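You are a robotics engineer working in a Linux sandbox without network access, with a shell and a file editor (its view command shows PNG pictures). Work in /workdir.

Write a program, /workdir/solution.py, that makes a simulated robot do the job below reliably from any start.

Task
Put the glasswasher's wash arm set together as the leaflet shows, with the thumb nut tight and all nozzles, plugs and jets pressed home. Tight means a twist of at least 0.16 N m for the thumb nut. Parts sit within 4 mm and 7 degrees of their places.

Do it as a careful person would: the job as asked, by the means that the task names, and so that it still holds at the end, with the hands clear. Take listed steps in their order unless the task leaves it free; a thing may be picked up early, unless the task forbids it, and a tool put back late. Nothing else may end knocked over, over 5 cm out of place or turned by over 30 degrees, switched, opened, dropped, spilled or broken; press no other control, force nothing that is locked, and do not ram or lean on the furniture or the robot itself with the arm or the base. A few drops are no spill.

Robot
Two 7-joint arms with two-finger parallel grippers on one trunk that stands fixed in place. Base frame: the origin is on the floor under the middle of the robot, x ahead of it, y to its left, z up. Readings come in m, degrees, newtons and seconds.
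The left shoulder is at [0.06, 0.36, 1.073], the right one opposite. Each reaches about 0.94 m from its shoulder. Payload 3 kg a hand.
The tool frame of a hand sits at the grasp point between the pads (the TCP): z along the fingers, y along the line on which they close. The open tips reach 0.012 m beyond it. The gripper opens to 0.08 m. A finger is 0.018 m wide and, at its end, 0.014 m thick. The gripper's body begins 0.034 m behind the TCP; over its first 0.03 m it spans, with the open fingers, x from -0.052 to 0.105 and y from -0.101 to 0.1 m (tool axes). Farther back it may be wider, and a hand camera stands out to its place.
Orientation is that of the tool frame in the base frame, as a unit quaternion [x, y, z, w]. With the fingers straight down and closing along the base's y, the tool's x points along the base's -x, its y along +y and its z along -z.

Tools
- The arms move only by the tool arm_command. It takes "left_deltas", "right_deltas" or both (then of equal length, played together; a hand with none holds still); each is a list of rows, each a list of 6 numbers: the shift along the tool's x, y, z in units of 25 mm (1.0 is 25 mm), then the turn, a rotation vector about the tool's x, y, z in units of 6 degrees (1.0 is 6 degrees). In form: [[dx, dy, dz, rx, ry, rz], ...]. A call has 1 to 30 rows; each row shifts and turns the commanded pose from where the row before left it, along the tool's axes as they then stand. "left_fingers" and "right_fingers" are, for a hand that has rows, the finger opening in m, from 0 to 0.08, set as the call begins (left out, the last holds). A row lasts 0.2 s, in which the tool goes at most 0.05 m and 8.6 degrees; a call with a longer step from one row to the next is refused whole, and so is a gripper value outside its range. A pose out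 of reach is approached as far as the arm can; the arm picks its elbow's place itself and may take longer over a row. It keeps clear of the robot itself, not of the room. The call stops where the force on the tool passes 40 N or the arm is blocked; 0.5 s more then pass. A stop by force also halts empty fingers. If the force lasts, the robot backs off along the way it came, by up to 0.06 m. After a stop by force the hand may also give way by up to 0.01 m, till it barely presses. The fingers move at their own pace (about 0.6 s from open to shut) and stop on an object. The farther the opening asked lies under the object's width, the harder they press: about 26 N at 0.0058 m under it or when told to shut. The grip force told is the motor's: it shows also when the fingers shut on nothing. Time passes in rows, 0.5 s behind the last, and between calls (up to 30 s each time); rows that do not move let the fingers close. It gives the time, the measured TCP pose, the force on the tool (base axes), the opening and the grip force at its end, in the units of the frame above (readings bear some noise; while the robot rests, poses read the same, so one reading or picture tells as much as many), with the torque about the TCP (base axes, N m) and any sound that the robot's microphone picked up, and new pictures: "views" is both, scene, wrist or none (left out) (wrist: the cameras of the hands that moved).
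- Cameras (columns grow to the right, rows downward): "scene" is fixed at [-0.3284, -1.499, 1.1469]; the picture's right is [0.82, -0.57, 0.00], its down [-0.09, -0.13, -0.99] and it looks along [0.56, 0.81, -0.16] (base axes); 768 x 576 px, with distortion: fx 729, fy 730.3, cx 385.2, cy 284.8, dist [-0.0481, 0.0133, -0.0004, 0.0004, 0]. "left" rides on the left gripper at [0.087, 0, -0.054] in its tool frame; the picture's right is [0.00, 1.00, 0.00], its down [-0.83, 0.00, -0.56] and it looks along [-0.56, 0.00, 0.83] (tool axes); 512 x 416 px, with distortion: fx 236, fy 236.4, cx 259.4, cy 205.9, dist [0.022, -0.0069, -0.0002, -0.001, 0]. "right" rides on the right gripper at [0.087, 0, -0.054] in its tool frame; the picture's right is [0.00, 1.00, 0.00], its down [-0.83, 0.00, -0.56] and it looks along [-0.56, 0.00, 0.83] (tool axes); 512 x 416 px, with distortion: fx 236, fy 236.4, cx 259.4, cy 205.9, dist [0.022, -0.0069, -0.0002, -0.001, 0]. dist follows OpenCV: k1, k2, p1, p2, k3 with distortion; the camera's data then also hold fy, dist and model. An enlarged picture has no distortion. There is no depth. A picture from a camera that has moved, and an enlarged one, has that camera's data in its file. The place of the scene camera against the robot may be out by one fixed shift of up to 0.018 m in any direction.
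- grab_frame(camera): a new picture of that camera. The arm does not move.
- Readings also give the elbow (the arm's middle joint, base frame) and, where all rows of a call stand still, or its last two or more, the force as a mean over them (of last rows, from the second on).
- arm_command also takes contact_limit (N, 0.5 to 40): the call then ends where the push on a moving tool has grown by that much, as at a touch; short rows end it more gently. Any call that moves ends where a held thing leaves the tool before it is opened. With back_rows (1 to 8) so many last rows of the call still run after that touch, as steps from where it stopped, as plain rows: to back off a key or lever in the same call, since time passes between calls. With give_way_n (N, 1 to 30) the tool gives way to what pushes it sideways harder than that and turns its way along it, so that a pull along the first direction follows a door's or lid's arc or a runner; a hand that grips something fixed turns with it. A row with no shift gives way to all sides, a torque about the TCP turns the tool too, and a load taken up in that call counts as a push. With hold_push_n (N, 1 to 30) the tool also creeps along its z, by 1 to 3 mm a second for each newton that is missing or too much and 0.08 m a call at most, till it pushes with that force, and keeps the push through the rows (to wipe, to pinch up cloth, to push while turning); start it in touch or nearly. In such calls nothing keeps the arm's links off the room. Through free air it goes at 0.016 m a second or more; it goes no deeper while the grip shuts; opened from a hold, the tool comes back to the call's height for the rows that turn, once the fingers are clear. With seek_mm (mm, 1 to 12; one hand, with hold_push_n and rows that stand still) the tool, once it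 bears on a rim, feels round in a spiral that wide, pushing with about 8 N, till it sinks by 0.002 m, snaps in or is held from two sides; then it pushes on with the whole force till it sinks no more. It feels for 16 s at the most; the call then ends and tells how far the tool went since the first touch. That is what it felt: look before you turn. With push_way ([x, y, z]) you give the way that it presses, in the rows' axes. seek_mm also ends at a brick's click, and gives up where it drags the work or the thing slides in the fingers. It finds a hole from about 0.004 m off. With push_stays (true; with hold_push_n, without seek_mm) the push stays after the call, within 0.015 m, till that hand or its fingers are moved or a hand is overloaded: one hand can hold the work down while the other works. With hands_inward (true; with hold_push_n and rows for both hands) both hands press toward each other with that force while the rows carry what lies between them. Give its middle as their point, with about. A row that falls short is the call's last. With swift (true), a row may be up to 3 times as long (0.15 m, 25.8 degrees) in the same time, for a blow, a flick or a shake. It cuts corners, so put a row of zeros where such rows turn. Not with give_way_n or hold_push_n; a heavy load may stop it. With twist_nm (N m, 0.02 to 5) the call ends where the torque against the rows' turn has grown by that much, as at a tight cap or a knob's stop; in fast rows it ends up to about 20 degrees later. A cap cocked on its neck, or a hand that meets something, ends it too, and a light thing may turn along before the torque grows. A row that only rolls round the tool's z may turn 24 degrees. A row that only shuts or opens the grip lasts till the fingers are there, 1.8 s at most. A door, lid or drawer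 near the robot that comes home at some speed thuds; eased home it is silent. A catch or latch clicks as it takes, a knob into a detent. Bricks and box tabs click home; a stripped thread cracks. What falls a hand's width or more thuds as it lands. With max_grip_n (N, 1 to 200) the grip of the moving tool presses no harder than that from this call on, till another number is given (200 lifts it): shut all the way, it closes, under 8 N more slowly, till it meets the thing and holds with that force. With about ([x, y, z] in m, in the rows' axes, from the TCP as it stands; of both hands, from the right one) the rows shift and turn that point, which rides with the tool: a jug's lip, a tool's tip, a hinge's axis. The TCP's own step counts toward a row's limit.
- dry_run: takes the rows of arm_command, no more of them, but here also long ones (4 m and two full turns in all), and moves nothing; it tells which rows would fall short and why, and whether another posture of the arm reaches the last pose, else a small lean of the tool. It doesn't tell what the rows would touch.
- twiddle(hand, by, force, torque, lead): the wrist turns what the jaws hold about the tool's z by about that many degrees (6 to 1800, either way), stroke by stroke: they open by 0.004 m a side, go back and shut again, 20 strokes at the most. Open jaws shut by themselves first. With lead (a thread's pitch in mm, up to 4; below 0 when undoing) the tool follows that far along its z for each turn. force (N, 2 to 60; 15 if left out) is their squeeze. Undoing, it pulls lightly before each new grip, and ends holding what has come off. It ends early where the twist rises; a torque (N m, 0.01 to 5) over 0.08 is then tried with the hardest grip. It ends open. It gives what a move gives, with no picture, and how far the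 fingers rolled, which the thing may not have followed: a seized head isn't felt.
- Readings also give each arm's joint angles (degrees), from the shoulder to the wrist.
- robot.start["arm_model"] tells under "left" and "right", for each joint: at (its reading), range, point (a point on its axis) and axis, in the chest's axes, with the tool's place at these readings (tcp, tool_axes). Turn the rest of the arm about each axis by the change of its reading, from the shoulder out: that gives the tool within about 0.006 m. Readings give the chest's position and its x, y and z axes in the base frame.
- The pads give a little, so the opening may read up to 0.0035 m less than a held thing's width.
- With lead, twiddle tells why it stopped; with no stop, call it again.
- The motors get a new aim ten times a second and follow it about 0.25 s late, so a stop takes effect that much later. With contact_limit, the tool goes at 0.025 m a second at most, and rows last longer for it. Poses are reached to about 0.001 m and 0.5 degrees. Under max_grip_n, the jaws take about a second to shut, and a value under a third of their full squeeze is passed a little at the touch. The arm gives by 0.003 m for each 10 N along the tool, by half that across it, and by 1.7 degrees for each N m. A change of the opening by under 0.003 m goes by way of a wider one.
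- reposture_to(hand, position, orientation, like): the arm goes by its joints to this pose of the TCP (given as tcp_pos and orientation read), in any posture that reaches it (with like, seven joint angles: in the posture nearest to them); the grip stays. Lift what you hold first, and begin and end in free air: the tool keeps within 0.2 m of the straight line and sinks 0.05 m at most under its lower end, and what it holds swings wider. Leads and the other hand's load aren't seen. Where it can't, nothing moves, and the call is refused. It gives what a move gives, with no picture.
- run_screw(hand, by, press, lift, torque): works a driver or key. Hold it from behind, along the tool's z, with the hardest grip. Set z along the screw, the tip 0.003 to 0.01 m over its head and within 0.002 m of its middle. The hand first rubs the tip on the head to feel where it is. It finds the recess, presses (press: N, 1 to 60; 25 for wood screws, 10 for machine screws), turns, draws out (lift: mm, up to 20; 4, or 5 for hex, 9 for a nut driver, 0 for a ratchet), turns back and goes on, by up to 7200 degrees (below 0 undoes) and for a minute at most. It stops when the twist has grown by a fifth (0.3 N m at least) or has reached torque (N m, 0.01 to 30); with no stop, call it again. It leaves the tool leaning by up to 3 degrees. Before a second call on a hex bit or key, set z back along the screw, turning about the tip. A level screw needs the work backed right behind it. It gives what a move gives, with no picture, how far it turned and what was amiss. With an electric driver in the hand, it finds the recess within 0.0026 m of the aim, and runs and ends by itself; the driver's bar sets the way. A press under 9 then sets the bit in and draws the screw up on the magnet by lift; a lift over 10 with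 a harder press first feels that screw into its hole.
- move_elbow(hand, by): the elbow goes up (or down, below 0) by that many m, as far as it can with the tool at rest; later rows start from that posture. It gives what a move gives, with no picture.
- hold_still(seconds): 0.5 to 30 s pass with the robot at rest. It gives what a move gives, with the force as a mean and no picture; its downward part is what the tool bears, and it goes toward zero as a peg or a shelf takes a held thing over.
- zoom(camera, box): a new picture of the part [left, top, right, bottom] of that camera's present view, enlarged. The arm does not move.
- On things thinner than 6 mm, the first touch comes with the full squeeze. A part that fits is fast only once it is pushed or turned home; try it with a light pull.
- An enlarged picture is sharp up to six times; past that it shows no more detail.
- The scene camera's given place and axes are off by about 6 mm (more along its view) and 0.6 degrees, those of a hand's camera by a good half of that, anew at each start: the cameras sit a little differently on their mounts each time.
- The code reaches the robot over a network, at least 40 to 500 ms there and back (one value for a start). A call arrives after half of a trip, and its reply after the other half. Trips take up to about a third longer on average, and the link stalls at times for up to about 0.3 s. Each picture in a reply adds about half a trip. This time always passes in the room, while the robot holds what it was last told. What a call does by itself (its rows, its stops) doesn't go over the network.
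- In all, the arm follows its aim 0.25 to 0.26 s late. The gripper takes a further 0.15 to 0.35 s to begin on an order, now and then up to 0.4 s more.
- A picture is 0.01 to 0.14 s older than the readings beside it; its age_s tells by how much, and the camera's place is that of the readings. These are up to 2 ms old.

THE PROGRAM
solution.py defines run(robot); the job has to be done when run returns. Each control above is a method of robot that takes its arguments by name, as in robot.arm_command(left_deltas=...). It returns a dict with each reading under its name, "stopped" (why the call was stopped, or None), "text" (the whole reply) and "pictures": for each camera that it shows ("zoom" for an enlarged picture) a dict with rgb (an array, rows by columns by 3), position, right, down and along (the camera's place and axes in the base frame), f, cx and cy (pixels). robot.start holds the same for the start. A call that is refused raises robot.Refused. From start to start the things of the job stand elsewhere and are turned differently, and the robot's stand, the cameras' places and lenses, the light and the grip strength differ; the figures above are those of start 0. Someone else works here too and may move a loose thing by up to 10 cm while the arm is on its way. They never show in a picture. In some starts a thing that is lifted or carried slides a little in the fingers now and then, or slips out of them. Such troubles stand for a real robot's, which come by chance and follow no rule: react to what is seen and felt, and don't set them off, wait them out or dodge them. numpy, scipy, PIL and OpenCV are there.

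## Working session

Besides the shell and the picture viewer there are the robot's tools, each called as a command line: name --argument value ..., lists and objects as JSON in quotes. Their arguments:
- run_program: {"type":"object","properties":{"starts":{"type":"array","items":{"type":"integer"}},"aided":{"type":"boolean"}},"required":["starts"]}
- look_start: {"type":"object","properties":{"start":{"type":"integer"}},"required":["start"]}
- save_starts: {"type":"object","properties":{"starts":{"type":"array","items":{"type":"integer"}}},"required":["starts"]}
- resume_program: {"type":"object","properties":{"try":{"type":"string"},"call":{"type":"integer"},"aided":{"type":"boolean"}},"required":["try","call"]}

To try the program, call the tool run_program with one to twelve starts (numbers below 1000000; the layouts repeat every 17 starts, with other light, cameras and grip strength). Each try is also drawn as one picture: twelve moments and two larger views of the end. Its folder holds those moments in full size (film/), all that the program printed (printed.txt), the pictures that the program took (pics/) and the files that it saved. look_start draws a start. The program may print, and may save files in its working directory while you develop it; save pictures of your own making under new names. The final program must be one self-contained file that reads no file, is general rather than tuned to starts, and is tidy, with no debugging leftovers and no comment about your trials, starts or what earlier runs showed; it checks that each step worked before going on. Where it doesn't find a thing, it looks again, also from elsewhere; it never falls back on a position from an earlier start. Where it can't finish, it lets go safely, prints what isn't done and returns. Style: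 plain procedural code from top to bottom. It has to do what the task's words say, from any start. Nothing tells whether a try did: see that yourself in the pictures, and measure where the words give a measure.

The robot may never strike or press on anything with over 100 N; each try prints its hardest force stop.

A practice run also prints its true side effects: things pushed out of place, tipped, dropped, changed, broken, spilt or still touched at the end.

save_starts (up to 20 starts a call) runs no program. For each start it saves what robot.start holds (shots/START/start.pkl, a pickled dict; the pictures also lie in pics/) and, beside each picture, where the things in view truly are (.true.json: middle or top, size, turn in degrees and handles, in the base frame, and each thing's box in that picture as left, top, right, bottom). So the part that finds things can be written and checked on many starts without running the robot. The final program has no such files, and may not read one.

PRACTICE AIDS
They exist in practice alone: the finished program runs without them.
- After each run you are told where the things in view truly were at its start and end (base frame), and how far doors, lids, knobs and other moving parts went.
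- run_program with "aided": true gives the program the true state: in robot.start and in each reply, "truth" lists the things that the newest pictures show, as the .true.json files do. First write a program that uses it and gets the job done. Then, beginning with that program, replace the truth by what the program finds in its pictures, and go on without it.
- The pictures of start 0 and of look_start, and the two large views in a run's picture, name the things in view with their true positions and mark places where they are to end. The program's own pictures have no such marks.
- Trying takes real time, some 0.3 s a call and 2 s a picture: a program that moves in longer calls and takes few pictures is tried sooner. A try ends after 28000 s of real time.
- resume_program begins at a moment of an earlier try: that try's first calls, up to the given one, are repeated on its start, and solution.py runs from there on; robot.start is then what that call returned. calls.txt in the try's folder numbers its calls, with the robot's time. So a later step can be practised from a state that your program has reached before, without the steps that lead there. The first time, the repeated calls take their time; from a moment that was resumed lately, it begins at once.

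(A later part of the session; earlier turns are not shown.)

```bash
cd /workdir; cat src/85_mount.py
```

```text
# ---------------------------------------------------------------- putting parts on the spindle

def tool_for(thing, place, lift=0.0):
    """The tool pose that holds the load this far above a place."""
    return shifted(place, lift * UP) @ inverse(thing["in hand"])


def sees_hub(hand):
    """Whether the hand's camera plainly shows the hub where it should be."""
    hub = things_of("hub")[0]
    view = look(hand, apply(hub["place"], circle(0.075, 0.012)), 6 * MM)
    return fit(SHAPES["hub"], hub["place"], [view], (3, 3, 0), 0, blockers=others_near(hub))[1] > 0.47


def sight_spindle(hand, base, seat):
    """Looks at the hand's load and the spindle together. Returns the load's seat as that picture has it."""
    hub = things_of("hub")[0]
    in_saddle = base["kind"] == "wash arm"
    spindle = apply(hub["place"], [0.06 * UP, SPINDLE_TOP * UP])
    view = look_with_load(hand, spindle, 0.03 if in_saddle else 8 * MM)
    start = pose([*seat[:2, 3], hub["place"][2, 3]])
    place, support = fit(SHAPES["spindle"], start, [view], (5, 5, 0), 0, blockers=others_near(hub))
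    if support < 0.4 or distance(place, hub["place"]) > 5 * MM:
        raise Trouble("the hub is not where it was")
    yaw = bearing(base["place"][:3, 0])
    spun = bearing(follow_arm(base, view)[:3, 0]) - yaw if in_saddle else 0
    return pose([*place[:2, 3], seat[2, 3]], turn(UP, spun) @ seat[:3, :3])


def over_spindle(hand, base, seat):
    """Brings the hand's load just above the spindle's tip. Returns its seat as the camera has it."""
    thing = load_of(hand)
    clear = bench["table"] + SPINDLE_TOP - seat[2, 3]
    hover = tool_for(thing, seat, clear + 0.022)
    hides_spindle = thing["kind"] in ARMS or (thing["kind"] == "strainer" and angle_between(hover[:3, 2], -UP) < 20)
    aside = 0.045 * hides_spindle * hover[:3, 1] * np.sign((shoulder(hand) - hover[:3, 3]) @ hover[:3, 1])
    travel(hand, shifted(hover, aside))
    if not sees_hub(hand):
        measure_hub()
        travel(hand, shifted(hover, aside))
    seat = sight_spindle(hand, base, seat)
    ease_down(hand, tool_for(thing, seat, clear), (18, 13, 8))
    if hides_spindle:
        look_with_load(hand, [seat[:3, 3] + clear * UP])
    else:
        seat = sight_spindle(hand, base, seat)
    ease_down(hand, tool_for(thing, seat, clear), (3,))
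    return seat


def work_past(hand, seat, shoulder_height):
    """Eases the load down past a shoulder of the spindle, feeling round for the place where it sinks deepest.

    Returns its seat as that was felt.
    """
    thing = load_of(hand)
    lowest, middle = np.inf, seat
    for offset in (0 * UP, *(1.5 * MM * level(yaw) for yaw in (0, 120, 240, 180, 300, 60))):
        felt, height = shifted(middle, offset), shoulder_height + 6 * MM
        for twist_by in (0, 0, 7):
            heights = np.arange(height, shoulder_height - 4 * MM, -0.6 * MM) - seat[2, 3]
            twists = twist_by * np.sin(np.linspace(0, np.pi * (len(heights) // 4), len(heights)))
            tools = [tool_for(thing, felt @ pose(rotation=turn(UP, a)), z) for z, a in zip(heights, twists)]
            if move(hand, *tools, pace=4 * MM, contact_limit=4):
                felt = pose([*(held_place(hand)[:2, 3] + force(hand)[:2] * 0.12 * MM), seat[2, 3]], seat[:3, :3])
            check_hold(hand)
            height = held_place(hand)[2, 3]
            if height < shoulder_height - 0.8 * MM:
                return felt
        lowest, middle = min((lowest, middle), (height, felt), key=first)
    raise Trouble(f"the {thing['kind']} caught on the spindle")


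def slide_down(hand, seat):
    """Lowers the load along the spindle, as far as the hand can go with it."""
    thing = load_of(hand)
    lift = release_lift(thing, seat)
    shoulder_height = bench["table"] + (BOSS_SHOULDER if thing["kind"] == "strainer" else SPINDLE_SHOULDER)
    if seat[2, 3] + lift < shoulder_height - 4 * MM:
        seat = work_past(hand, seat, shoulder_height)
    for _ in range(4):
        goal = tool_for(thing, seat, lift or -0.5 * MM)
        move(hand, goal, pace=3 * MM, rest=1, contact_limit=9)
        check_hold(hand)
        if tcp(hand)[2, 3] < goal[2, 3] + 3 * MM:
            return
        seat = pose([*held_place(hand)[:2, 3], seat[2, 3]], seat[:3, :3])


def height_over_seat(hand, kind, seat):
    """How far above its seat a part sits on the spindle, or None if it is not to be seen there."""
    rises = np.arange(0, bench["table"] + SPINDLE_TOP - seat[2, 3], 6 * MM)
    view = look(hand, [outline_points(kind, shifted(seat, rise * UP)) for rise in rises], 0.012)
    blockers, tilt = others_near({"place": seat}), (2, 2, 8 * (kind in ARMS))
    fits = []
    for rise in rises:
        fits.append(fit(SHAPES[kind], shifted(seat, rise * UP), [view], (1.5, 1.5, 3), tilt, seat[:3, :3], blockers))
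        if fits[0][1] > 0.7:
            break
    place, support = max(fits, key=second)
    return (place - seat)[2, 3] if support > 0.5 else None


def slide_on(hand, base, seat):
    """Puts the strainer, a ring or an arm on the spindle. One that slips on the way may have landed there, too."""
    thing = load_of(hand)
    kind = thing["kind"]
    try:
        aim = over_spindle(hand, base, seat)
        seat = pose(seat[:3, 3], aim[:3, :3])
        slide_down(hand, aim)
    except Trouble:
        if load_of(hand):
            raise
    let_go(hand, 0.07)
    forget(thing)
    rise = height_over_seat(hand, kind, seat)
    if rise is None or rise > 3.5 * MM:
        yaw = bearing(seat[:3, 3] - shoulder(hand)) - 45 * SIDE[hand]
        travel(hand, pose(things_of("hub")[0]["place"][:3, 3] + 0.15 * UP, hand_rotation(yaw)), 0.08)
        rise = height_over_seat(hand, kind, seat)
    if rise is None:
        raise Trouble(f"the {kind} is not on the spindle")
    if rise < 3.5 * MM:
        bench["things"].append({"kind": kind, "place": seat, "on": base, "home": True})
    else:
        bench["things"].append({"kind": kind, "place": shifted(seat, rise * UP), "askew": True})


def start_nut(hand, base, seat):
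    """Sets the thumb nut on the spindle and turns it until its thread has caught."""
    nut = load_of(hand)
    aim = over_spindle(hand, base, seat)
    if not fit_to_mount(nut):
        raise Trouble("the thumb nut has turned in the fingers")
    axis = [float(v) for v in nut["in hand"][:3, 3]]
    move(hand, tool_for(nut, aim, 4 * MM), pace=1.5 * MM, rest=1, contact_limit=3)
    call("arm_command", **{hand + "_deltas": [[0, 0, 0, 0, 0, NUT_START_TURN / 90]] * 15}, hold_push_n=4, about=axis)
    rig["aim"][hand] = tcp(hand)
    height = held_place(hand)[2, 3]
    if height > bench["table"] + SPINDLE_TOP - 3 * MM:
        raise Trouble("the thumb nut did not find the spindle")
    nut.update(on=base, place=pose([*seat[:2, 3], max(height, seat[2, 3])]))
    let_go(hand, 0.03)


def tighten_nut():
    """Runs the thumb nut down until it is tight, and feels whether its top is then as low as it should be."""
    nut, hub = mounted("nut")[0], things_of("hub")[0]
    axis = hub["place"][:3, 3]
    hand = min(HANDS, key=lambda hand: np.linalg.norm(shoulder(hand) - axis))
    rotation = hand_rotation(bearing(axis - shoulder(hand)) - 45 * SIDE[hand])
    tool = pinch(axis, rotation, nut["place"][2, 3] + 7 * MM)
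    travel(hand, shifted(tool, 0.04 * UP), 0.048)
    ease_down(hand, tool, (24, 12, 0))
    if set_fingers(hand, width_of("nut") - 6 * MM) < width_of("nut") - 4 * MM:
        let_go(hand)
        lose(nut, hand)
    for _ in range(6):
        stopped = call("twiddle", hand=hand, by=1500, force=20, torque=0.25, lead=1.25)["stopped"]
        if stopped:
            break
    rig["aim"][hand] = tcp(hand)
    hub["measured"] = False
    lift_hand(hand, 0.04)
    seat = shifted(hub["place"], STACK[-1][1] * MM * UP)
    top = pinch(axis, rotation, seat[2, 3] + bounds("nut")[1, 2])
    move(hand, shifted(top, 0.016 * UP), rest=3, fingers=0)
    rise = feel_height(hand, top, 6 * MM)
    nut["place"] = shifted(seat, rise * UP)
    if "twist" not in str(stopped) or rise > 2.5 * MM:
        raise Trouble("the thumb nut is not tight")
    nut["home"] = True


# ---------------------------------------------------------------- putting pegs into their holes

def peg_over_hole(hand, arm, expected, hole):
    """Looks at the held peg and the hole. Returns the arm's pose, and where the peg's foot is from the hole."""
    view = look_with_load(hand, [apply(expected, hole)], 0.025)
    place, support = fit(SHAPES[arm["kind"]], expected, [view], (1.5, 1, 0.7), (1, 1.5, 4), expected[:3, :3],
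                         others_near(arm))
    if support > 0.42:
        note_spin(arm, place)
    foot = (view["tool"] @ load_of(hand)["in hand"])[:3, 3]
    return place, apply(inverse(place), foot) - hole


def press_in(hand):
    """Pushes down, harder if need be, until a peg snaps in, and then eases off. Returns how far the hand sank."""
    snaps, start = rig["snaps"], tcp(hand)
    for newtons in (12, 17):
        if rig["snaps"] == snaps:
            push_down(hand, newtons)
    sank = (start - tcp(hand))[2, 3]
    push_down(hand, 2)
    return sank


def askew_poses(kind, seat):
    """The poses in which a peg may be left at a hole: on its rim, cocked in it, or lying with its head in it."""
    (stem_radius, stem), (head_radius, _) = SHAPES[kind]["profile"][2:4]
    cocked = np.degrees(np.arctan2(stem, stem_radius + head_radius))
    poses = [shifted(seat, stem * UP)]
    for yaw in range(0, 360, 30):
        heel = -stem_radius * level(yaw)
        poses.append(seat @ pose(stem * UP + heel, turn(level(yaw + 90), cocked)) @ pose(-heel))
        poses.append(seat @ pose((stem + head_radius) * UP, turn(level(yaw + 90), 82)) @ pose(-(stem + 6 * MM) * UP))
    return poses


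def examine_peg(hand, peg):
    """Takes a close look at a peg that was left at its hole. Returns its pose, and whether it stands in the hole."""
    kind, arm, blockers = peg["kind"], peg["on"], others_near(peg)
    view = look(hand, outline_points(kind, peg["place"]), 0.035)
    seat = follow_arm(arm, view) @ inverse(arm["place"]) @ peg["place"]
    place, support = fit(SHAPES[kind], shifted(seat, 2 * MM * UP), [view], (1, 1, 4), 2, blockers=blockers)
    fits = [(support + 0.08, place, True)]
    for start in askew_poses(kind, seat) if support < 0.75 else ():
        place, support = fit(SHAPES[kind], start, [view], (4, 4, 2), (10, 10, 12), blockers=blockers)
        fits.append((support, place, False))
    support, place, in_hole = max(fits, key=first)
    if support < 0.55 or colour_match(kind, place, view) < 1:
        lose(peg, hand)
    return place, in_hole


def dip_in(hand, seat, outward, side):
    """Lowers a peg leaning, so that the edge of its foot finds the hole, and rights it on the way down.

    The arm sags a little under it. The peg leans to the given side, outward or inward, if the hand has room for that.
    """
    peg, points = load_of(hand), obstacles()
    stem, sag = stem_of(peg["kind"]), np.radians(ARM_PLAY) * np.linalg.norm(outward) / MM

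    def tool_at(depth, aside, lean):
        rotation = turn(np.cross(UP, outward), lean) @ seat[:3, :3]
        return tool_for(peg, pose(seat[:3, 3] + aside * MM * unit(outward), rotation), stem - depth * MM)

    for side in (side, -side, 0):
        lowest = tool_at(4, 0, 9 * side)
        if clearances(lowest, peg["grip"], points)[0] > 3 * MM and spare_reach(hand, lowest) > 0:
            break
    move(hand, tool_at(-3, 0.4 - 2 * side, 9 * side), swing=3, rest=1)
    steps = (tool_at(min(0.5 * sag, 3), 0.4 - 2 * side, 9 * side),
             tool_at(min(0.8 * sag, 4), 0.4 + 0.5 * side, 9 * side), tool_at(min(sag + 2, 6), 0.6, 2))
    stopped = move(hand, *steps, pace=0.6 * MM, swing=1.5, contact_limit=3)
    stopped = stopped or move(hand, tool_at(stem / MM + 8, 0.6, 3), pace=1.5 * MM, contact_limit=3)
    if "passed its limit" in str(stopped):
        raise Trouble(f"the {peg['kind']} met something hard")
    push_down(hand, 4)


def went_in(hand, arm, sunk, hole):
    """Presses on a peg that stands in or squarely on its hole. Tells whether it is then deep enough to be let go."""
    peg, snaps = load_of(hand), rig["snaps"]
    deepest = -stem_of(peg["kind"]) - 4 * MM
    sunk, foot = peg_over_hole(hand, arm, sunk, hole)
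    if foot[2] < deepest or np.linalg.norm(foot[:2]) > (3 if foot[2] < -1.5 * MM else 2) * MM:
        return False
    sank = press_in(hand)
    if rig["snaps"] > snaps:
        return True
    foot = peg_over_hole(hand, arm, sunk, hole)[1]
    aside = (sunk[:3, :2] @ foot[:2]) @ tcp(hand)[:3, 1]
    return (deepest < foot[2] < -4.5 * MM and np.linalg.norm(foot[:2]) < 3 * MM and abs(aside) < 1.3 * MM
            and sank > 3.3 * MM and peg["last support"] > 0.62)


def insert(hand, arm, seat):
    """Sets a peg into its hole and presses it home. After a miss it leans the other way and aims a little aside."""
    peg = load_of(hand)
    kind, stem, snaps = peg["kind"], stem_of(peg["kind"]), rig["snaps"]
    on_arm = inverse(arm["place"]) @ seat
    hole = on_arm[:3, 3] + stem * UP
    travel(hand, tool_for(peg, seat, stem + 0.035))
    for side, depth in ((1, 0), (-1, 0), (1, 1.3), (-1, -1.3), (-1, 2.4), (1, -2.4)):
        place = track_arm(hand, arm, apply(arm["place"], hole))
        if peg["support"] < 0.45 and peg.get("moves", 0) < 3:
            raise Trouble(f"the {kind} is not in the fingers as expected")
        offset = depth * MM * level(bearing(tcp(hand)[:3, 1]) - 90)
        ease_down(hand, shifted(tool_for(peg, place @ on_arm, stem), offset), (16, 8, 4))
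        place = peg_over_hole(hand, arm, place, hole)[0]
        aim = pose(apply(place, hole) - stem * UP + offset, (arm["place"] @ on_arm)[:3, :3])
        outward = (aim - place)[:3, 3] * [1, 1, 0]
        dip_in(hand, aim, outward, side)
        sunk = pose(place[:3, 3], turn(np.cross(UP, outward), ARM_PLAY) @ arm["place"][:3, :3])
        if rig["snaps"] > snaps or went_in(hand, arm, sunk, hole):
            break
        if lift_hand(hand, 0.012, contact_limit=8) and force(hand)[2] < -4:
            break
        move(hand, tool_for(peg, aim, stem + 0.02), pace=5 * MM, rest=1)
    else:
        fail_at(hand, tool_for(peg, seat), f"the {kind} did not go into its hole")
    peg.update(on=arm, place=arm["place"] @ on_arm, home=rig["snaps"] > snaps)
    let_go(hand, 0.05, 6 * MM)


def take_back(peg, place):
    """Takes up again a peg that was left askew at its hole."""
    kind, points = peg["kind"], obstacles(but=peg)
    head, tips = apply(place, (stem_of(kind) + 6 * MM) * UP), peg["place"][2, 3] + stem_of(kind) + 2 * MM
    yaws = [yaw for yaw in YAWS if abs(place[:3, 2] @ level(yaw + 90)) < 0.2]
    tools = [pinch(head, hand_rotation(yaw, pitch), tips) for yaw in yaws for pitch in (0, -15, 15)]
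    width = width_of(kind) + SPARE_OPENING
    cost, tool, hand = min(((*easiest(hand, tools, width, points), hand) for hand in HANDS), key=first)
    if not np.isfinite(cost):
        return spin_arms(35)
    travel(hand, shifted(tool, HOVER * UP), width)
    descend(hand, tool)
    forget(peg)
    peg = {"kind": kind, "place": place, "askew": True}
    close_on(hand, peg, tool)
    bench["things"].append(peg)
    lift_hand(hand, 0.05)


def press_home(peg):
    """Presses a peg that stands in its hole with the shut fingertips, until it snaps in or is felt to be home."""
    def planner():
        crown, points = apply(peg["place"], bounds(peg["kind"])[1, 2] * UP), obstacles(but=peg)
        tools = [pinch(crown, hand_rotation(yaw), crown[2] + 3.5 * MM) for yaw in YAWS]
        return min(((*easiest(hand, tools, 0.0, points), hand) for hand in HANDS), key=first)

    (cost, tool, hand), spin = best_spin(planner)
    if spin:
        spin_arms(spin)
        cost, tool, hand = planner()
    if not np.isfinite(cost):
        raise Trouble(f"a {peg['kind']} is out of reach")
    travel(hand, shifted(tool, 0.045 * UP), 0.0)
    was, snaps = peg["place"], rig["snaps"]
    place, in_hole = examine_peg(hand, peg)
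    if not in_hole:
        return take_back(peg, place)
    tool = peg["place"] @ inverse(was) @ tool
    ease_down(hand, tool, (14, 8))
    move(hand, shifted(tool, -0.014 * UP), pace=2 * MM, contact_limit=3)
    press_in(hand)
    sag = np.radians(ARM_PLAY) * distance(peg["place"], peg["on"]["place"])
    proud = (tcp(hand) - tool)[2, 3] + 3.5 * MM + sag
    peg["home"] = rig["snaps"] > snaps or -1.5 * MM < proud < 2 * MM
    move(hand, shifted(tool, 0.04 * UP), pace=0.012, rest=1)
    if not peg["home"]:
        fail_at(hand, tool, f"a {peg['kind']} is not pressed home")


# ---------------------------------------------------------------- the job

def next_part(kind):
    """The loose part to take next: those that stand upright and near the hub come first."""
    if not loose(kind):
        if mounted("wash arm"):
            spin_arms(35)
        raise Trouble(f"no loose {kind} is to be seen")
    hub = things_of("hub")[0]["place"]
    return min(loose(kind), key=lambda thing: distance(thing["place"], hub) + (attitude(thing["place"]) != "upright"))


def fetch(thing):
    """One move toward having a thing in hand: a closer look, turning the arms away, taking it up or drawing it out."""
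    if thing["kind"] in ARMS and not thing.get("inspected") and (on_its_side(thing) or thing.get("doubtful")):
        return inspect_side(thing)
    for direct in (True, False):
        (cost, hand, tool), spin = best_spin(lambda: best_grasp(thing, direct))
        if cost < (12 + 6 * thing.get("moves", 0) if direct else np.inf):
            return spin_arms(spin) if spin else take(hand, thing, tool)
    (cost, hand, tool, way), spin = best_spin(lambda: best_drag(thing))
    if not np.isfinite(cost):
        raise Trouble(f"the {thing['kind']} cannot be gripped where it is")
    return spin_arms(spin) if spin else drag(hand, thing, tool, way)


def bring(hand):
    """One move toward fitting the hand's load. A part that cannot be fitted as it is held is laid down afresh."""
    thing = load_of(hand)
    (cost, base, seat), spin = best_spin(lambda: best_seat(hand, thing, obstacles()))
    if not np.isfinite(cost):
        put_down(hand)
    elif spin:
        spin_arms(spin)
    elif thing["kind"] in PEGS:
        insert(hand, base, seat)
    elif thing["kind"] == "nut":
        start_nut(hand, base, seat)
    else:
        slide_on(hand, base, seat)


def finished(kind):
    return [thing for thing in mounted(kind) if thing.get("home")]


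def add_part(kind, count):
    """Works on until this many parts of a kind are fitted."""
    for _ in range(16):
        holding = [hand for hand in HANDS if load_of(hand)]
        unfinished = [thing for thing in mounted(kind) if not thing.get("home")]
        if len(finished(kind)) >= count:
            return
        if not any(hub.get("measured") for hub in things_of("hub")):
            measure_hub()
        elif holding:
            bring(holding[0])
        elif not unfinished:
            fetch(next_part(kind))
        elif kind == "nut":
            tighten_nut()
        else:
            press_home(unfinished[0])
    raise Trouble(f"the {kind} could not be brought to its place")


def check_set():
    """Looks the set over from two sides. A peg or the upper ring that is not seen in its place is not done."""
    if not things_of("hub")[0].get("measured"):
        measure_hub()
    hand, outlooks = outlooks_on_hub()
    ring, pegs = mounted("ring")[-1], [peg for kind in PEGS for peg in mounted(kind)]
    supports, matches = [], []
    for outlook in outlooks:
        travel(hand, outlook)
        view = look(hand, outline_points("ring", ring["place"]), 0.04)
        supports.append(fit(SHAPES["ring"], ring["place"], [view], 2, 2, blockers=others_near(ring))[1])
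        view = look_wide(hand)
        arms = {kind: follow_arm(mounted(kind)[0], view) for kind in ARMS}
        places = [arms[peg["on"]["kind"]] @ inverse(peg["on"]["place"]) @ peg["place"] for peg in pegs]
        matches.append([colour_match(peg["kind"], place, view) for peg, place in zip(pegs, places)])
    ring["home"] = np.mean(supports) > 0.6
    for peg, match in zip(pegs, np.max(matches, axis=0)):
        peg["home"] = match > 0.8


def persist(step, *arguments):
    """Does a step. After a trouble it empties the hands, looks the bench over and has another go."""
    for attempt in range(7):
        try:
            if attempt:
                withdraw()
                survey()
            return step(*arguments)
        except (Trouble, rig["robot"].Refused) as trouble:
            print(f"Trouble: {trouble}.")
    raise Trouble("too many attempts have failed")


def assemble():
    """Follows the leaflet: the stack on the spindle from the bottom up, then nozzles, plugs and jets."""
    get_ready()
    persist(survey)
    persist(feel_table)
    order = [kind for kind, _ in STACK] + [kind for kind in PEGS for _ in range(COUNTS[kind])]
    for index, kind in enumerate(order):
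        persist(add_part, kind, order[:index + 1].count(kind))
    persist(check_set)
    for kind in PEGS:
        persist(add_part, kind, COUNTS[kind])


def stand_clear():
    """Leaves both hands empty and away from the work. Where no free spot is found, a load is set straight down."""
    try:
        withdraw()
    except (Trouble, rig["robot"].Refused):
        for hand in filter(load_of, HANDS):
            move(hand, shifted(tcp(hand), (bench["table"] - tcp(hand)[2, 3]) * UP), pace=5 * MM, contact_limit=3)
            let_go(hand)
    for hand in HANDS:
        try:
            park(hand)
        except (Trouble, rig["robot"].Refused) as trouble:
            print(f"Trouble: {trouble}.")


def run(robot):
    rig.update(robot=robot, reading=robot.start, correction={}, lens={}, mount={}, white={}, snaps=0,
               failed={hand: [] for hand in HANDS})
    bench.update(things=[], surveys=0)
    call("hold_still", seconds=0.5)
    rig["aim"] = {hand: tcp(hand) for hand in HANDS}
    try:
        assemble()
    except (Trouble, robot.Refused) as trouble:
        print(f"Stopped: {trouble}.")
    left = [f"{count - len(finished(kind))} x {kind}" for kind, count in COUNTS.items()
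            if kind != "hub" and len(finished(kind)) < count]
    print(f"Not fitted: {', '.join(left)}." if left else "The wash arm set is together.")
    if "table" in bench:
        stand_clear()
```

```bash
cd /workdir; cat src/65_survey.py; cat dev/devlog.py; cat dev/mk.sh
```

```text
# ---------------------------------------------------------------- looking round the bench

def tray_in(view):
    """The pose of the green tray on this hand's side, going by its outline and its known size, or None."""
    green = cv2.morphologyEx(np.uint8(coloured(view, "tray")), cv2.MORPH_OPEN, np.ones((3, 3)))
    span = int(view["f"] / 22)
    count, labels, stats, middles = cv2.connectedComponentsWithStats(
        cv2.morphologyEx(green, cv2.MORPH_CLOSE, np.ones((span, span))))
    eye, guess = view["camera"][:3, 3], shoulder(view["hand"])[2] - 0.32
    ours = [label for label in range(1, count) if stats[label, 4] > (0.2 * view["f"]) ** 2
            and at_height(view, middles[label], guess)[1] * SIDE[view["hand"]] > 0.05]
    if not ours:
        return None
    points = at_height(view, np.argwhere(labels == max(ours, key=lambda label: stats[label, 4]))[:, ::-1], guess)
    middle, size, angle = cv2.minAreaRect(np.float32(points[:, :2] / MM))
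    scale = 2 * TRAY_HALF.sum() / (sum(size) * MM)
    return pose(eye + (np.array([*middle, guess / MM]) * MM - eye) * scale - TRAY_RIM * UP, turn(UP, wrap(angle, 90)))


def measure_tray(view):
    """The pose of the tray on this hand's side, closely."""
    seen = tray_in(view)
    return bench["trays"][view["hand"]] if seen is None else fit(TRAY, seen, [view], (6, 6, 8), (0, 0, 1))[0]


def follow_tray(view):
    """The pose of the tray on this hand's side, which someone may have moved since it was measured."""
    known, seen = bench["trays"][view["hand"]], tray_in(view)
    starts = [known] if seen is None else [known, pose([*seen[:2, 3], known[2, 3]], seen[:3, :3])]
    place, support = max((fit(TRAY, start, [view], (8, 8, 0), (0, 0, 2)) for start in starts), key=second)
    return place if support > 0.5 and distance(place, known) > 8 * MM else known


def look_down_on(hand, point):
    """Takes the hand's camera high above this point of the table."""
    rotation = hand_rotation(0, -10)
    eye = point + [-0.09, 0, 0.48]
    go(hand, pose(eye - rotation @ rig["mount"][hand][:3, 3], rotation))


def views_from_above(shift):
    """Each hand looks down on its tray, and then on the middle of the bench."""
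    views = []
    for hand in sorted(HANDS, key=lambda hand: SIDE[hand] * tcp(hand)[1, 3]):
        look_down_on(hand, bench["trays"][hand][:3, 3] + shift)
    for hand in HANDS:
        views.append(look_over(hand))
        look_down_on(hand, bench["station"][:3, 3] + shift + [-0.02, 0.05 * SIDE[hand], 0])
        views.append(look_over(hand))
        look_down_on(hand, bench["trays"][hand][:3, 3] + shift)
    return views


def others_near(thing):
    """The shapes and places of the things that may hide part of this one."""
    near = [other for other in standing(but=thing) if distance(other["place"], thing["place"]) < 0.16]
    return [(SHAPES[other["kind"]], other["place"]) for other in near]


def note_spin(arm, place):
    """Notes the turn of the two arms, which the saddle keeps together."""
    wash = mounted("wash arm")[0]
    put_at(wash, wash["place"] @ pose(rotation=turn(UP, wrap(bearing(place[:3, 0]) - bearing(arm["place"][:3, 0])))))


def follow_arm(arm, view, spin=12):
    """Finds a mounted arm, which may have turned by so many degrees. Notes the turn and returns its pose."""
    place, support = fit(SHAPES[arm["kind"]], arm["place"], [view], (4, 1, 0.5), (1, 2, spin),
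                         arm["place"][:3, :3], others_near(arm))
    if support < 0.5:
        raise Trouble(f"the {arm['kind']} is not where it was")
    note_spin(arm, place)
    return place


def empty_holes(kind):
    """The seats for this kind of peg that are still to be filled, as (arm, pose). Inner ones come first."""
    holes = []
    for arm, x, side in itertools.product(mounted(HOLES[kind][0]), HOLES[kind][1], (-1, 1)):
        seat = arm["place"] @ pose([side * x * MM, 0, section_of(arm["kind"])[1] - stem_of(kind)])
        if all(distance(seat, peg["place"]) > 0.01 for peg in mounted(kind)):
            holes.append((arm, seat))
    return holes


def shows(view, thing):
    """Whether a loose thing's middle lies in a view, and not behind the hub or what is on it."""
    screens = [other for other in standing() if other.get("on") or other["kind"] == "hub"]
    return sample(np.float32(~hidden(view, screens)), project(view, middle_of(thing))[None, None]).item() > 0.5


def still_there(thing, views):
    """Whether a loose thing may be taken to be where it was. Pegs in plain sight are rather looked for anew."""
    kind = thing["kind"]
    views = [view for view in nearest(views, middle_of(thing), 3) if shows(view, thing)]
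    for view in views if kind not in PEGS else ():
        place, support = fit(SHAPES[kind], thing["place"], [view], (3, 3, 1), 1, blockers=others_near(thing))
        if support * colour_match(kind, place, view) > 0.6:
            return True
    return not views


def recheck_hub(hub, views):
    """Notes where the hub is now, how its arms are turned and which pegs have come to stand in their holes."""
    sure, place = max(find_large("hub", views, []), key=first)
    if sure > 0.4 and distance(place, hub["place"]) > 5 * MM:
        put_at(hub, place)
    hub["measured"] = False
    near = nearest(views, hub["place"][:3, 3])
    for wash in mounted("wash arm"):
        starts = [wash["place"] @ pose(rotation=turn(UP, spin)) for spin in (0, 45, -45, 90)]
        fits = [fit(SHAPES["wash arm"], start, near, (2, 2, 1), (0, 0, 24), blockers=others_near(wash))
                for start in starts]
        note_spin(wash, max(fits, key=second)[0])
    for kind in PEGS:
        for arm, seat in empty_holes(kind):
            if any(colour_match(kind, seat, view) == 1 for view in near):
                bench["things"].append({"kind": kind, "place": seat, "on": arm})


def recognise(views):
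    """Brings up to date what is known of the hub and of all loose parts."""
    for hub in things_of("hub"):
        recheck_hub(hub, views)
    for thing in standing():
        if thing["kind"] != "hub" and not thing.get("on") and not still_there(thing, views):
            forget(thing)
    for kind, count in COUNTS.items():
        for find in (find_small,) if kind in PEGS else (find_large, find_small) if kind == "nut" else (find_large,):
            missing = count - len(things_of(kind))
            found = sorted(find(kind, views, standing()), key=first, reverse=True) if missing > 0 else []
            bench["things"] += [{"kind": kind, "place": place} for sure, place in found[:missing]
                                if sure > (0.6 if kind in ARMS else 0.5)]


def missing_parts():
    return [kind for kind, count in COUNTS.items() if len(things_of(kind)) < count]


def survey():
    """Looks the bench over, from up to three sets of places until every part is accounted for."""
    for _ in range(3):
        bench["surveys"] += 1
        views = views_from_above(0.05 * level(137 * bench["surveys"]) * (bench["surveys"] > 1))
        if bench["things"]:
            note_trays({view["hand"]: follow_tray(view) for view in views[::2]})
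        else:
            furnish({view["hand"]: measure_tray(view) for view in views[::2]})
        recognise(views)
        if not missing_parts():
            return


def free_spots(near):
    """Spots on the table and trays, as (cost, point). Roomy ones near this point and far from the edge come first."""
    xs, ys = np.meshgrid(np.arange(-0.15, 0.3, 0.025), np.arange(-0.55, 0.56, 0.025))
    spots = apply(bench["station"], np.column_stack([xs.ravel(), ys.ravel(), np.zeros(xs.size)]))
    spots[:, 2] = floor_at(spots)
    rooms = KDTree(obstacles()[:, :2]).query(spots[:, :2])[0]
    costs = 4 * np.clip(1 - rooms / 0.07, 0, 1) ** 2 + 2 * np.linalg.norm(spots - near, axis=1)
    costs += 1.5 * (~on_table(spots, 0.13) & (spots[:, 2] == bench["table"]))
    for hub in things_of("hub"):
        costs += 30 * np.clip(0.21 - np.linalg.norm(spots - hub["place"][:3, 3], axis=1), 0, 1)
    return sorted(zip(costs[rooms > 0.03], spots[rooms > 0.03]), key=first)


def feel_height(hand, tool, leeway):
    """Lowers the fingertips until they touch, and lifts them again. Returns how far above this pose that was."""
    move(hand, shifted(tool, -leeway * UP), pace=1 * MM, contact_limit=3)
    if force(hand)[2] < 1.5:
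        move(hand, shifted(tool, -leeway * UP), pace=1 * MM, contact_limit=3)
    height = (tcp(hand) - tool)[2, 3]
    lift_hand(hand, 0.05)
    if height < 1.5 * MM - leeway:
        raise Trouble("the fingertips felt nothing where they should have")
    return height


def feel_table():
    """Takes the table's height from a light touch of the fingertips."""
    hand, points = "left", obstacles()
    spots = free_spots(bench["trays"][hand][:3, 3] * [0.8, 1, 1])[:12]
    tools = [pose(spot + 12 * MM * UP, hand_rotation(yaw)) for _, spot in spots for yaw in (0, -45)]
    tool = min(tools, key=lambda tool: effort(hand, tool, 0.01, points))
    travel(hand, shifted(tool, 14 * MM * UP), 0.01)
    error = feel_height(hand, tool, 10 * MM) * UP
    furnish({side: shifted(tray, error) for side, tray in bench["trays"].items()})
    for thing in bench["things"]:
        thing["place"] = shifted(thing["place"], error)


def outlooks_on_hub():
    """The hand that is best placed to look at the hub, and two poses for it on opposite sides."""
    if not things_of("hub"):
        raise Trouble("the hub is not to be seen")
    middle = things_of("hub")[0]["place"][:3, 3]
    hand = min(HANDS, key=lambda hand: np.linalg.norm(shoulder(hand) - middle) + bool(load_of(hand)))
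    yaw = bearing(middle - shoulder(hand)) - 20 * SIDE[hand]
    return hand, [pose(middle + 0.17 * UP, hand_rotation(yaw + side)) for side in (-85, 85)]


def measure_hub():
    """Finds the hub's axis closely, from two opposite sides, so that the camera's errors cancel."""
    hand, outlooks = outlooks_on_hub()
    hub, views = things_of("hub")[0], []
    for outlook in outlooks:
        travel(hand, outlook)
        views.append(look(hand, apply(hub["place"], [*circle(0.075, 0.012), SPINDLE_TOP * UP]), 6 * MM))
    start = pose([*hub["place"][:2, 3], bench["table"]])
    place, support = fit(SHAPES["hub"], start, views, (6, 6, 0), 0, blockers=others_near(hub))
    if support < 0.38:
        raise Trouble("the hub is not where it was")
    put_at(hub, place)
    hub["measured"] = True


def get_ready():
    """Calibrates the hand cameras and finds the two trays."""
    trays = {}
    for hand in HANDS:
        for ahead, across in ((0.36, 0.27), (0.42, 0.36), (0.3, 0.2)):
            outlook = pose([ahead, across * SIDE[hand], shoulder(hand)[2] + 0.09], hand_rotation())
            move(hand, shifted(tcp(hand), max(outlook[2, 3] - tcp(hand)[2, 3], 0) * UP), outlook, rest=2, fingers=0.08)
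            trays[hand] = tray_in(look_wide(hand)) if calibrate(hand) else None
            if trays[hand] is not None:
                break
        else:
            raise Trouble(f"the {hand} camera does not see its fingers and its tray")
    furnish(trays)
# ---- dev logging
import pickle as _pk, time as _tm, sys as _sy, traceback as _tb
_LOG=open('log.txt','w'); _REC=open('rec.pkl','wb'); _N=[0]; _V=[0]; _DEPTH=[0]; _TRUTH=[None]
def _fmt(x):
    if isinstance(x,dict) and 'kind' in x: return f"<{x['kind']} {np.round(x['place'][:3,3]*1000,1).tolist()}>"
    if isinstance(x,np.ndarray) and x.shape==(4,4): return f"P{np.round(x[:3,3]*1000,1).tolist()}z{np.round(x[:3,2],3).tolist()}y{bearing(x[:3,0]):.1f}"
    if isinstance(x,np.ndarray): return str(np.round(x,4).tolist()) if x.size<10 else f'arr{x.shape}'
    if isinstance(x,(float,np.floating)): return str(round(float(x),4))
    if isinstance(x,dict): return f"v{x.get('id','?')}"
    if isinstance(x,(list,tuple)): return '('+', '.join(map(_fmt,x[:6]))+')'
    return str(x)
def dbg(*a): print(' '*_DEPTH[0]+' '.join(map(_fmt,a)),file=_LOG,flush=True)
def _rec(**k): _pk.dump(dict(k,n=_N[0]),_REC); _REC.flush()
_call=call; _CAP=1400; _OVER=[]; _WALL={}; _T0=_tm.time()
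class _Stop(Exception): pass
def call(control,**a):
    if _N[0]>_CAP and not _OVER: _OVER.append(1); raise _Stop()
    w0=_tm.time()
    try: r=_call(control,**a)
    except Exception as e:
        dbg('REFUSED',control,e); raise
    _N[0]+=1; _WALL[control]=_WALL.get(control,np.zeros(2))+[1,_tm.time()-w0]
    if r.get('truth'): _TRUTH[0]=r['truth']
    if control in('zoom','grab_frame'): return r
    extra=[l for l in r['text'].split('\n') if not l.startswith(('left_','right_','chest','time_s','left joints','right joints'))]
    hs=[h for h in HANDS if h+'_deltas' in a or a.get('hand')==h] or HANDS
    o=' '.join(f"{k.replace('left_','').replace('right_','').replace('deltas','n')}={len(v) if k.endswith('deltas') else _fmt(v)}" for k,v in a.items())
    s=f"#{_N[0]} t={r.get('time_s')} {control.replace('arm_command','')} {o} "
    if control!='dry_run':
      for h in hs: s+=f"| {h[0]} p{np.round(np.array(r[h+'_tcp_pos'])*1000,1).tolist()} F{r[h+'_ft_force']} T{r[h+'_torque']} w{r[h+'_grip_width']*1000:.1f} g{r[h+'_finger_force']} q{[round(x) for x in r[h+'_joint angles']]}"
    dbg(s, r.get('stopped') or '', *extra)
    return r
def _keep_view(v):
    if 'id' not in v:
        _V[0]+=1; v['id']=_V[0]
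        meta={k:x for k,x in v.items() if k not in('rgb','smooth','edges','hsv','in front')}
        meta['opening']=opening(v['hand']); meta['load']=[(next(k for k in SHAPES if SHAPES[k] is b),q) for b,q in v['in front'][1:]]
        _rec(what='view',view=meta,truth=_TRUTH[0],jpg=cv2.imencode('.jpg',np.clip(v['rgb'],0,255).astype('u1'),[1,96,cv2.IMWRITE_JPEG_SAMPLING_FACTOR,cv2.IMWRITE_JPEG_SAMPLING_FACTOR_444])[1])
    return v
def _wrap_view(f):
    def g(*a,**k): return _keep_view(f(*a,**k))
    return g
look=_wrap_view(look); look_over=_wrap_view(look_over); look_wide=_wrap_view(look_wide)
_fit=fit
def fit(shape,place,views,shift,tilt,axes=np.eye(3),blockers=()):
    p,s=_fit(shape,place,views,shift,tilt,axes,blockers)
    kind=next((k for k in SHAPES if SHAPES[k] is shape),'other'); who=_sy._getframe(1).f_code.co_name
    if who.startswith('<'): who=_sy._getframe(2).f_code.co_name
    ids=[v.get('id') for v in views]
    _rec(what='fit',kind=kind,who=who,start=place,place=p,support=s,ids=ids,shift=shift,tilt=tilt,axes=axes,blockers=[(next((k for k in SHAPES if SHAPES[k] is b),None),q) for b,q in blockers])
    if not _QUIET[0]:
        t=''
        if _TRUTH[0] and kind!='other':
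            m=middle_of(dict(kind=kind,place=p)); c=[x for x in _TRUTH[0] if _NAMES.get(x['name'])==kind and 'centre' in x]
            if c:
                e=min((m-x['centre'] for x in c),key=np.linalg.norm)*1000
                t=f"err{np.round(e,1).tolist()}" if np.linalg.norm(e)<30 else 'err?'
        dbg(f"fit {who} {kind} v{ids} s={s:.2f} d{np.round((p-place)[:3,3]*1000,1).tolist()} r{np.round(rotation_vector(p[:3,:3]@place[:3,:3].T),1).tolist()} {t}")
    return p,s
_NAMES={'spindle hub':'hub','intake strainer':'strainer','bearing ring':'ring','wash arm':'wash arm','rinse arm':'rinse arm','thumb nut':'nut','wash nozzle':'nozzle','flushing plug':'plug','rinse jet':'jet'}
_QUIET=[0]; _TR=[]; _SAME=4
def _state(tag): _rec(what='state',tag=tag,bench={k:v for k,v in bench.items() if k not in('fixed','leaflet')},rig={k:v for k,v in rig.items() if k not in('robot','reading','lens')},reading={k:v for k,v in rig['reading'].items() if k!='pictures'})
def _trace(name,quiet=False,state=False):
    f=globals()[name]
    def g(*a,**k):
        if state: _state(name)
        if not quiet: dbg('>',name,*a)
        _DEPTH[0]+=1; _QUIET[0]+=quiet; t=_tm.process_time()
        try: r=f(*a,**k)
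        except Trouble as e:
            if not hasattr(e,'seen'):
                e.seen=1; dbg('!! TROUBLE',name,e); _TR.append((str(e),sum(bool(t.get('home')) for t in bench['things'])))
                if _SAME and _TR.count(_TR[-1])>=_SAME and not _OVER: _OVER.append(1); raise _Stop()
            raise
        finally: _DEPTH[0]-=1; _QUIET[0]-=quiet
        if r is not None or quiet: dbg('<',name,r if name not in('views_from_above',) else '',f'{_tm.process_time()-t:.1f}s')
        if name=='recognise':
            for th in bench['things']: dbg('  ',th,th['place'][:3,2],'on' if th.get('on') else '')
        return r
    globals()[name]=g
for _n in 'calibrate survey feel_table feel_height measure_hub examine inspect_side take put_down withdraw spin_arms slide_on start_nut tighten_nut insert press_home peg_over_hole press_in examine_peg take_back check_set let_go follow_tray height_over_seat add_part ease_over work_past unwind drag dip_in went_in'.split():
    if _n in globals(): _trace(_n,state=_n in('put_down','insert','take','press_home','examine','slide_on','height_over_seat','examine_peg','check_set','drag','measure_hub','start_nut','topple','spin_arms'))
for _n in 'recognise best_spin best_resting_place'.split(): _trace(_n,quiet=True,state=True)
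_run=run
def run(robot):
    try: _run(robot)
    except _Stop: print('dev cap reached')
    except BaseException:
        dbg(_tb.format_exc()); raise
    finally:
        _state('end'); dbg('calls',_N[0],'views',_V[0],'cpu',_tm.process_time(),'wall',_tm.time()-_T0,'rss',__import__('resource').getrusage(0).ru_maxrss//1000,str({k:np.round(v).tolist() for k,v in _WALL.items()}))
#!/bin/bash
cd /workdir; cat src/*.py $( [ -n "$1" ] && echo dev/devlog.py ) $( [ -n "$1" ] && [ "$1" != log ] && echo dev/$1.py ) > solution.py; python3 -m py_compile solution.py && wc -l solution.py
```

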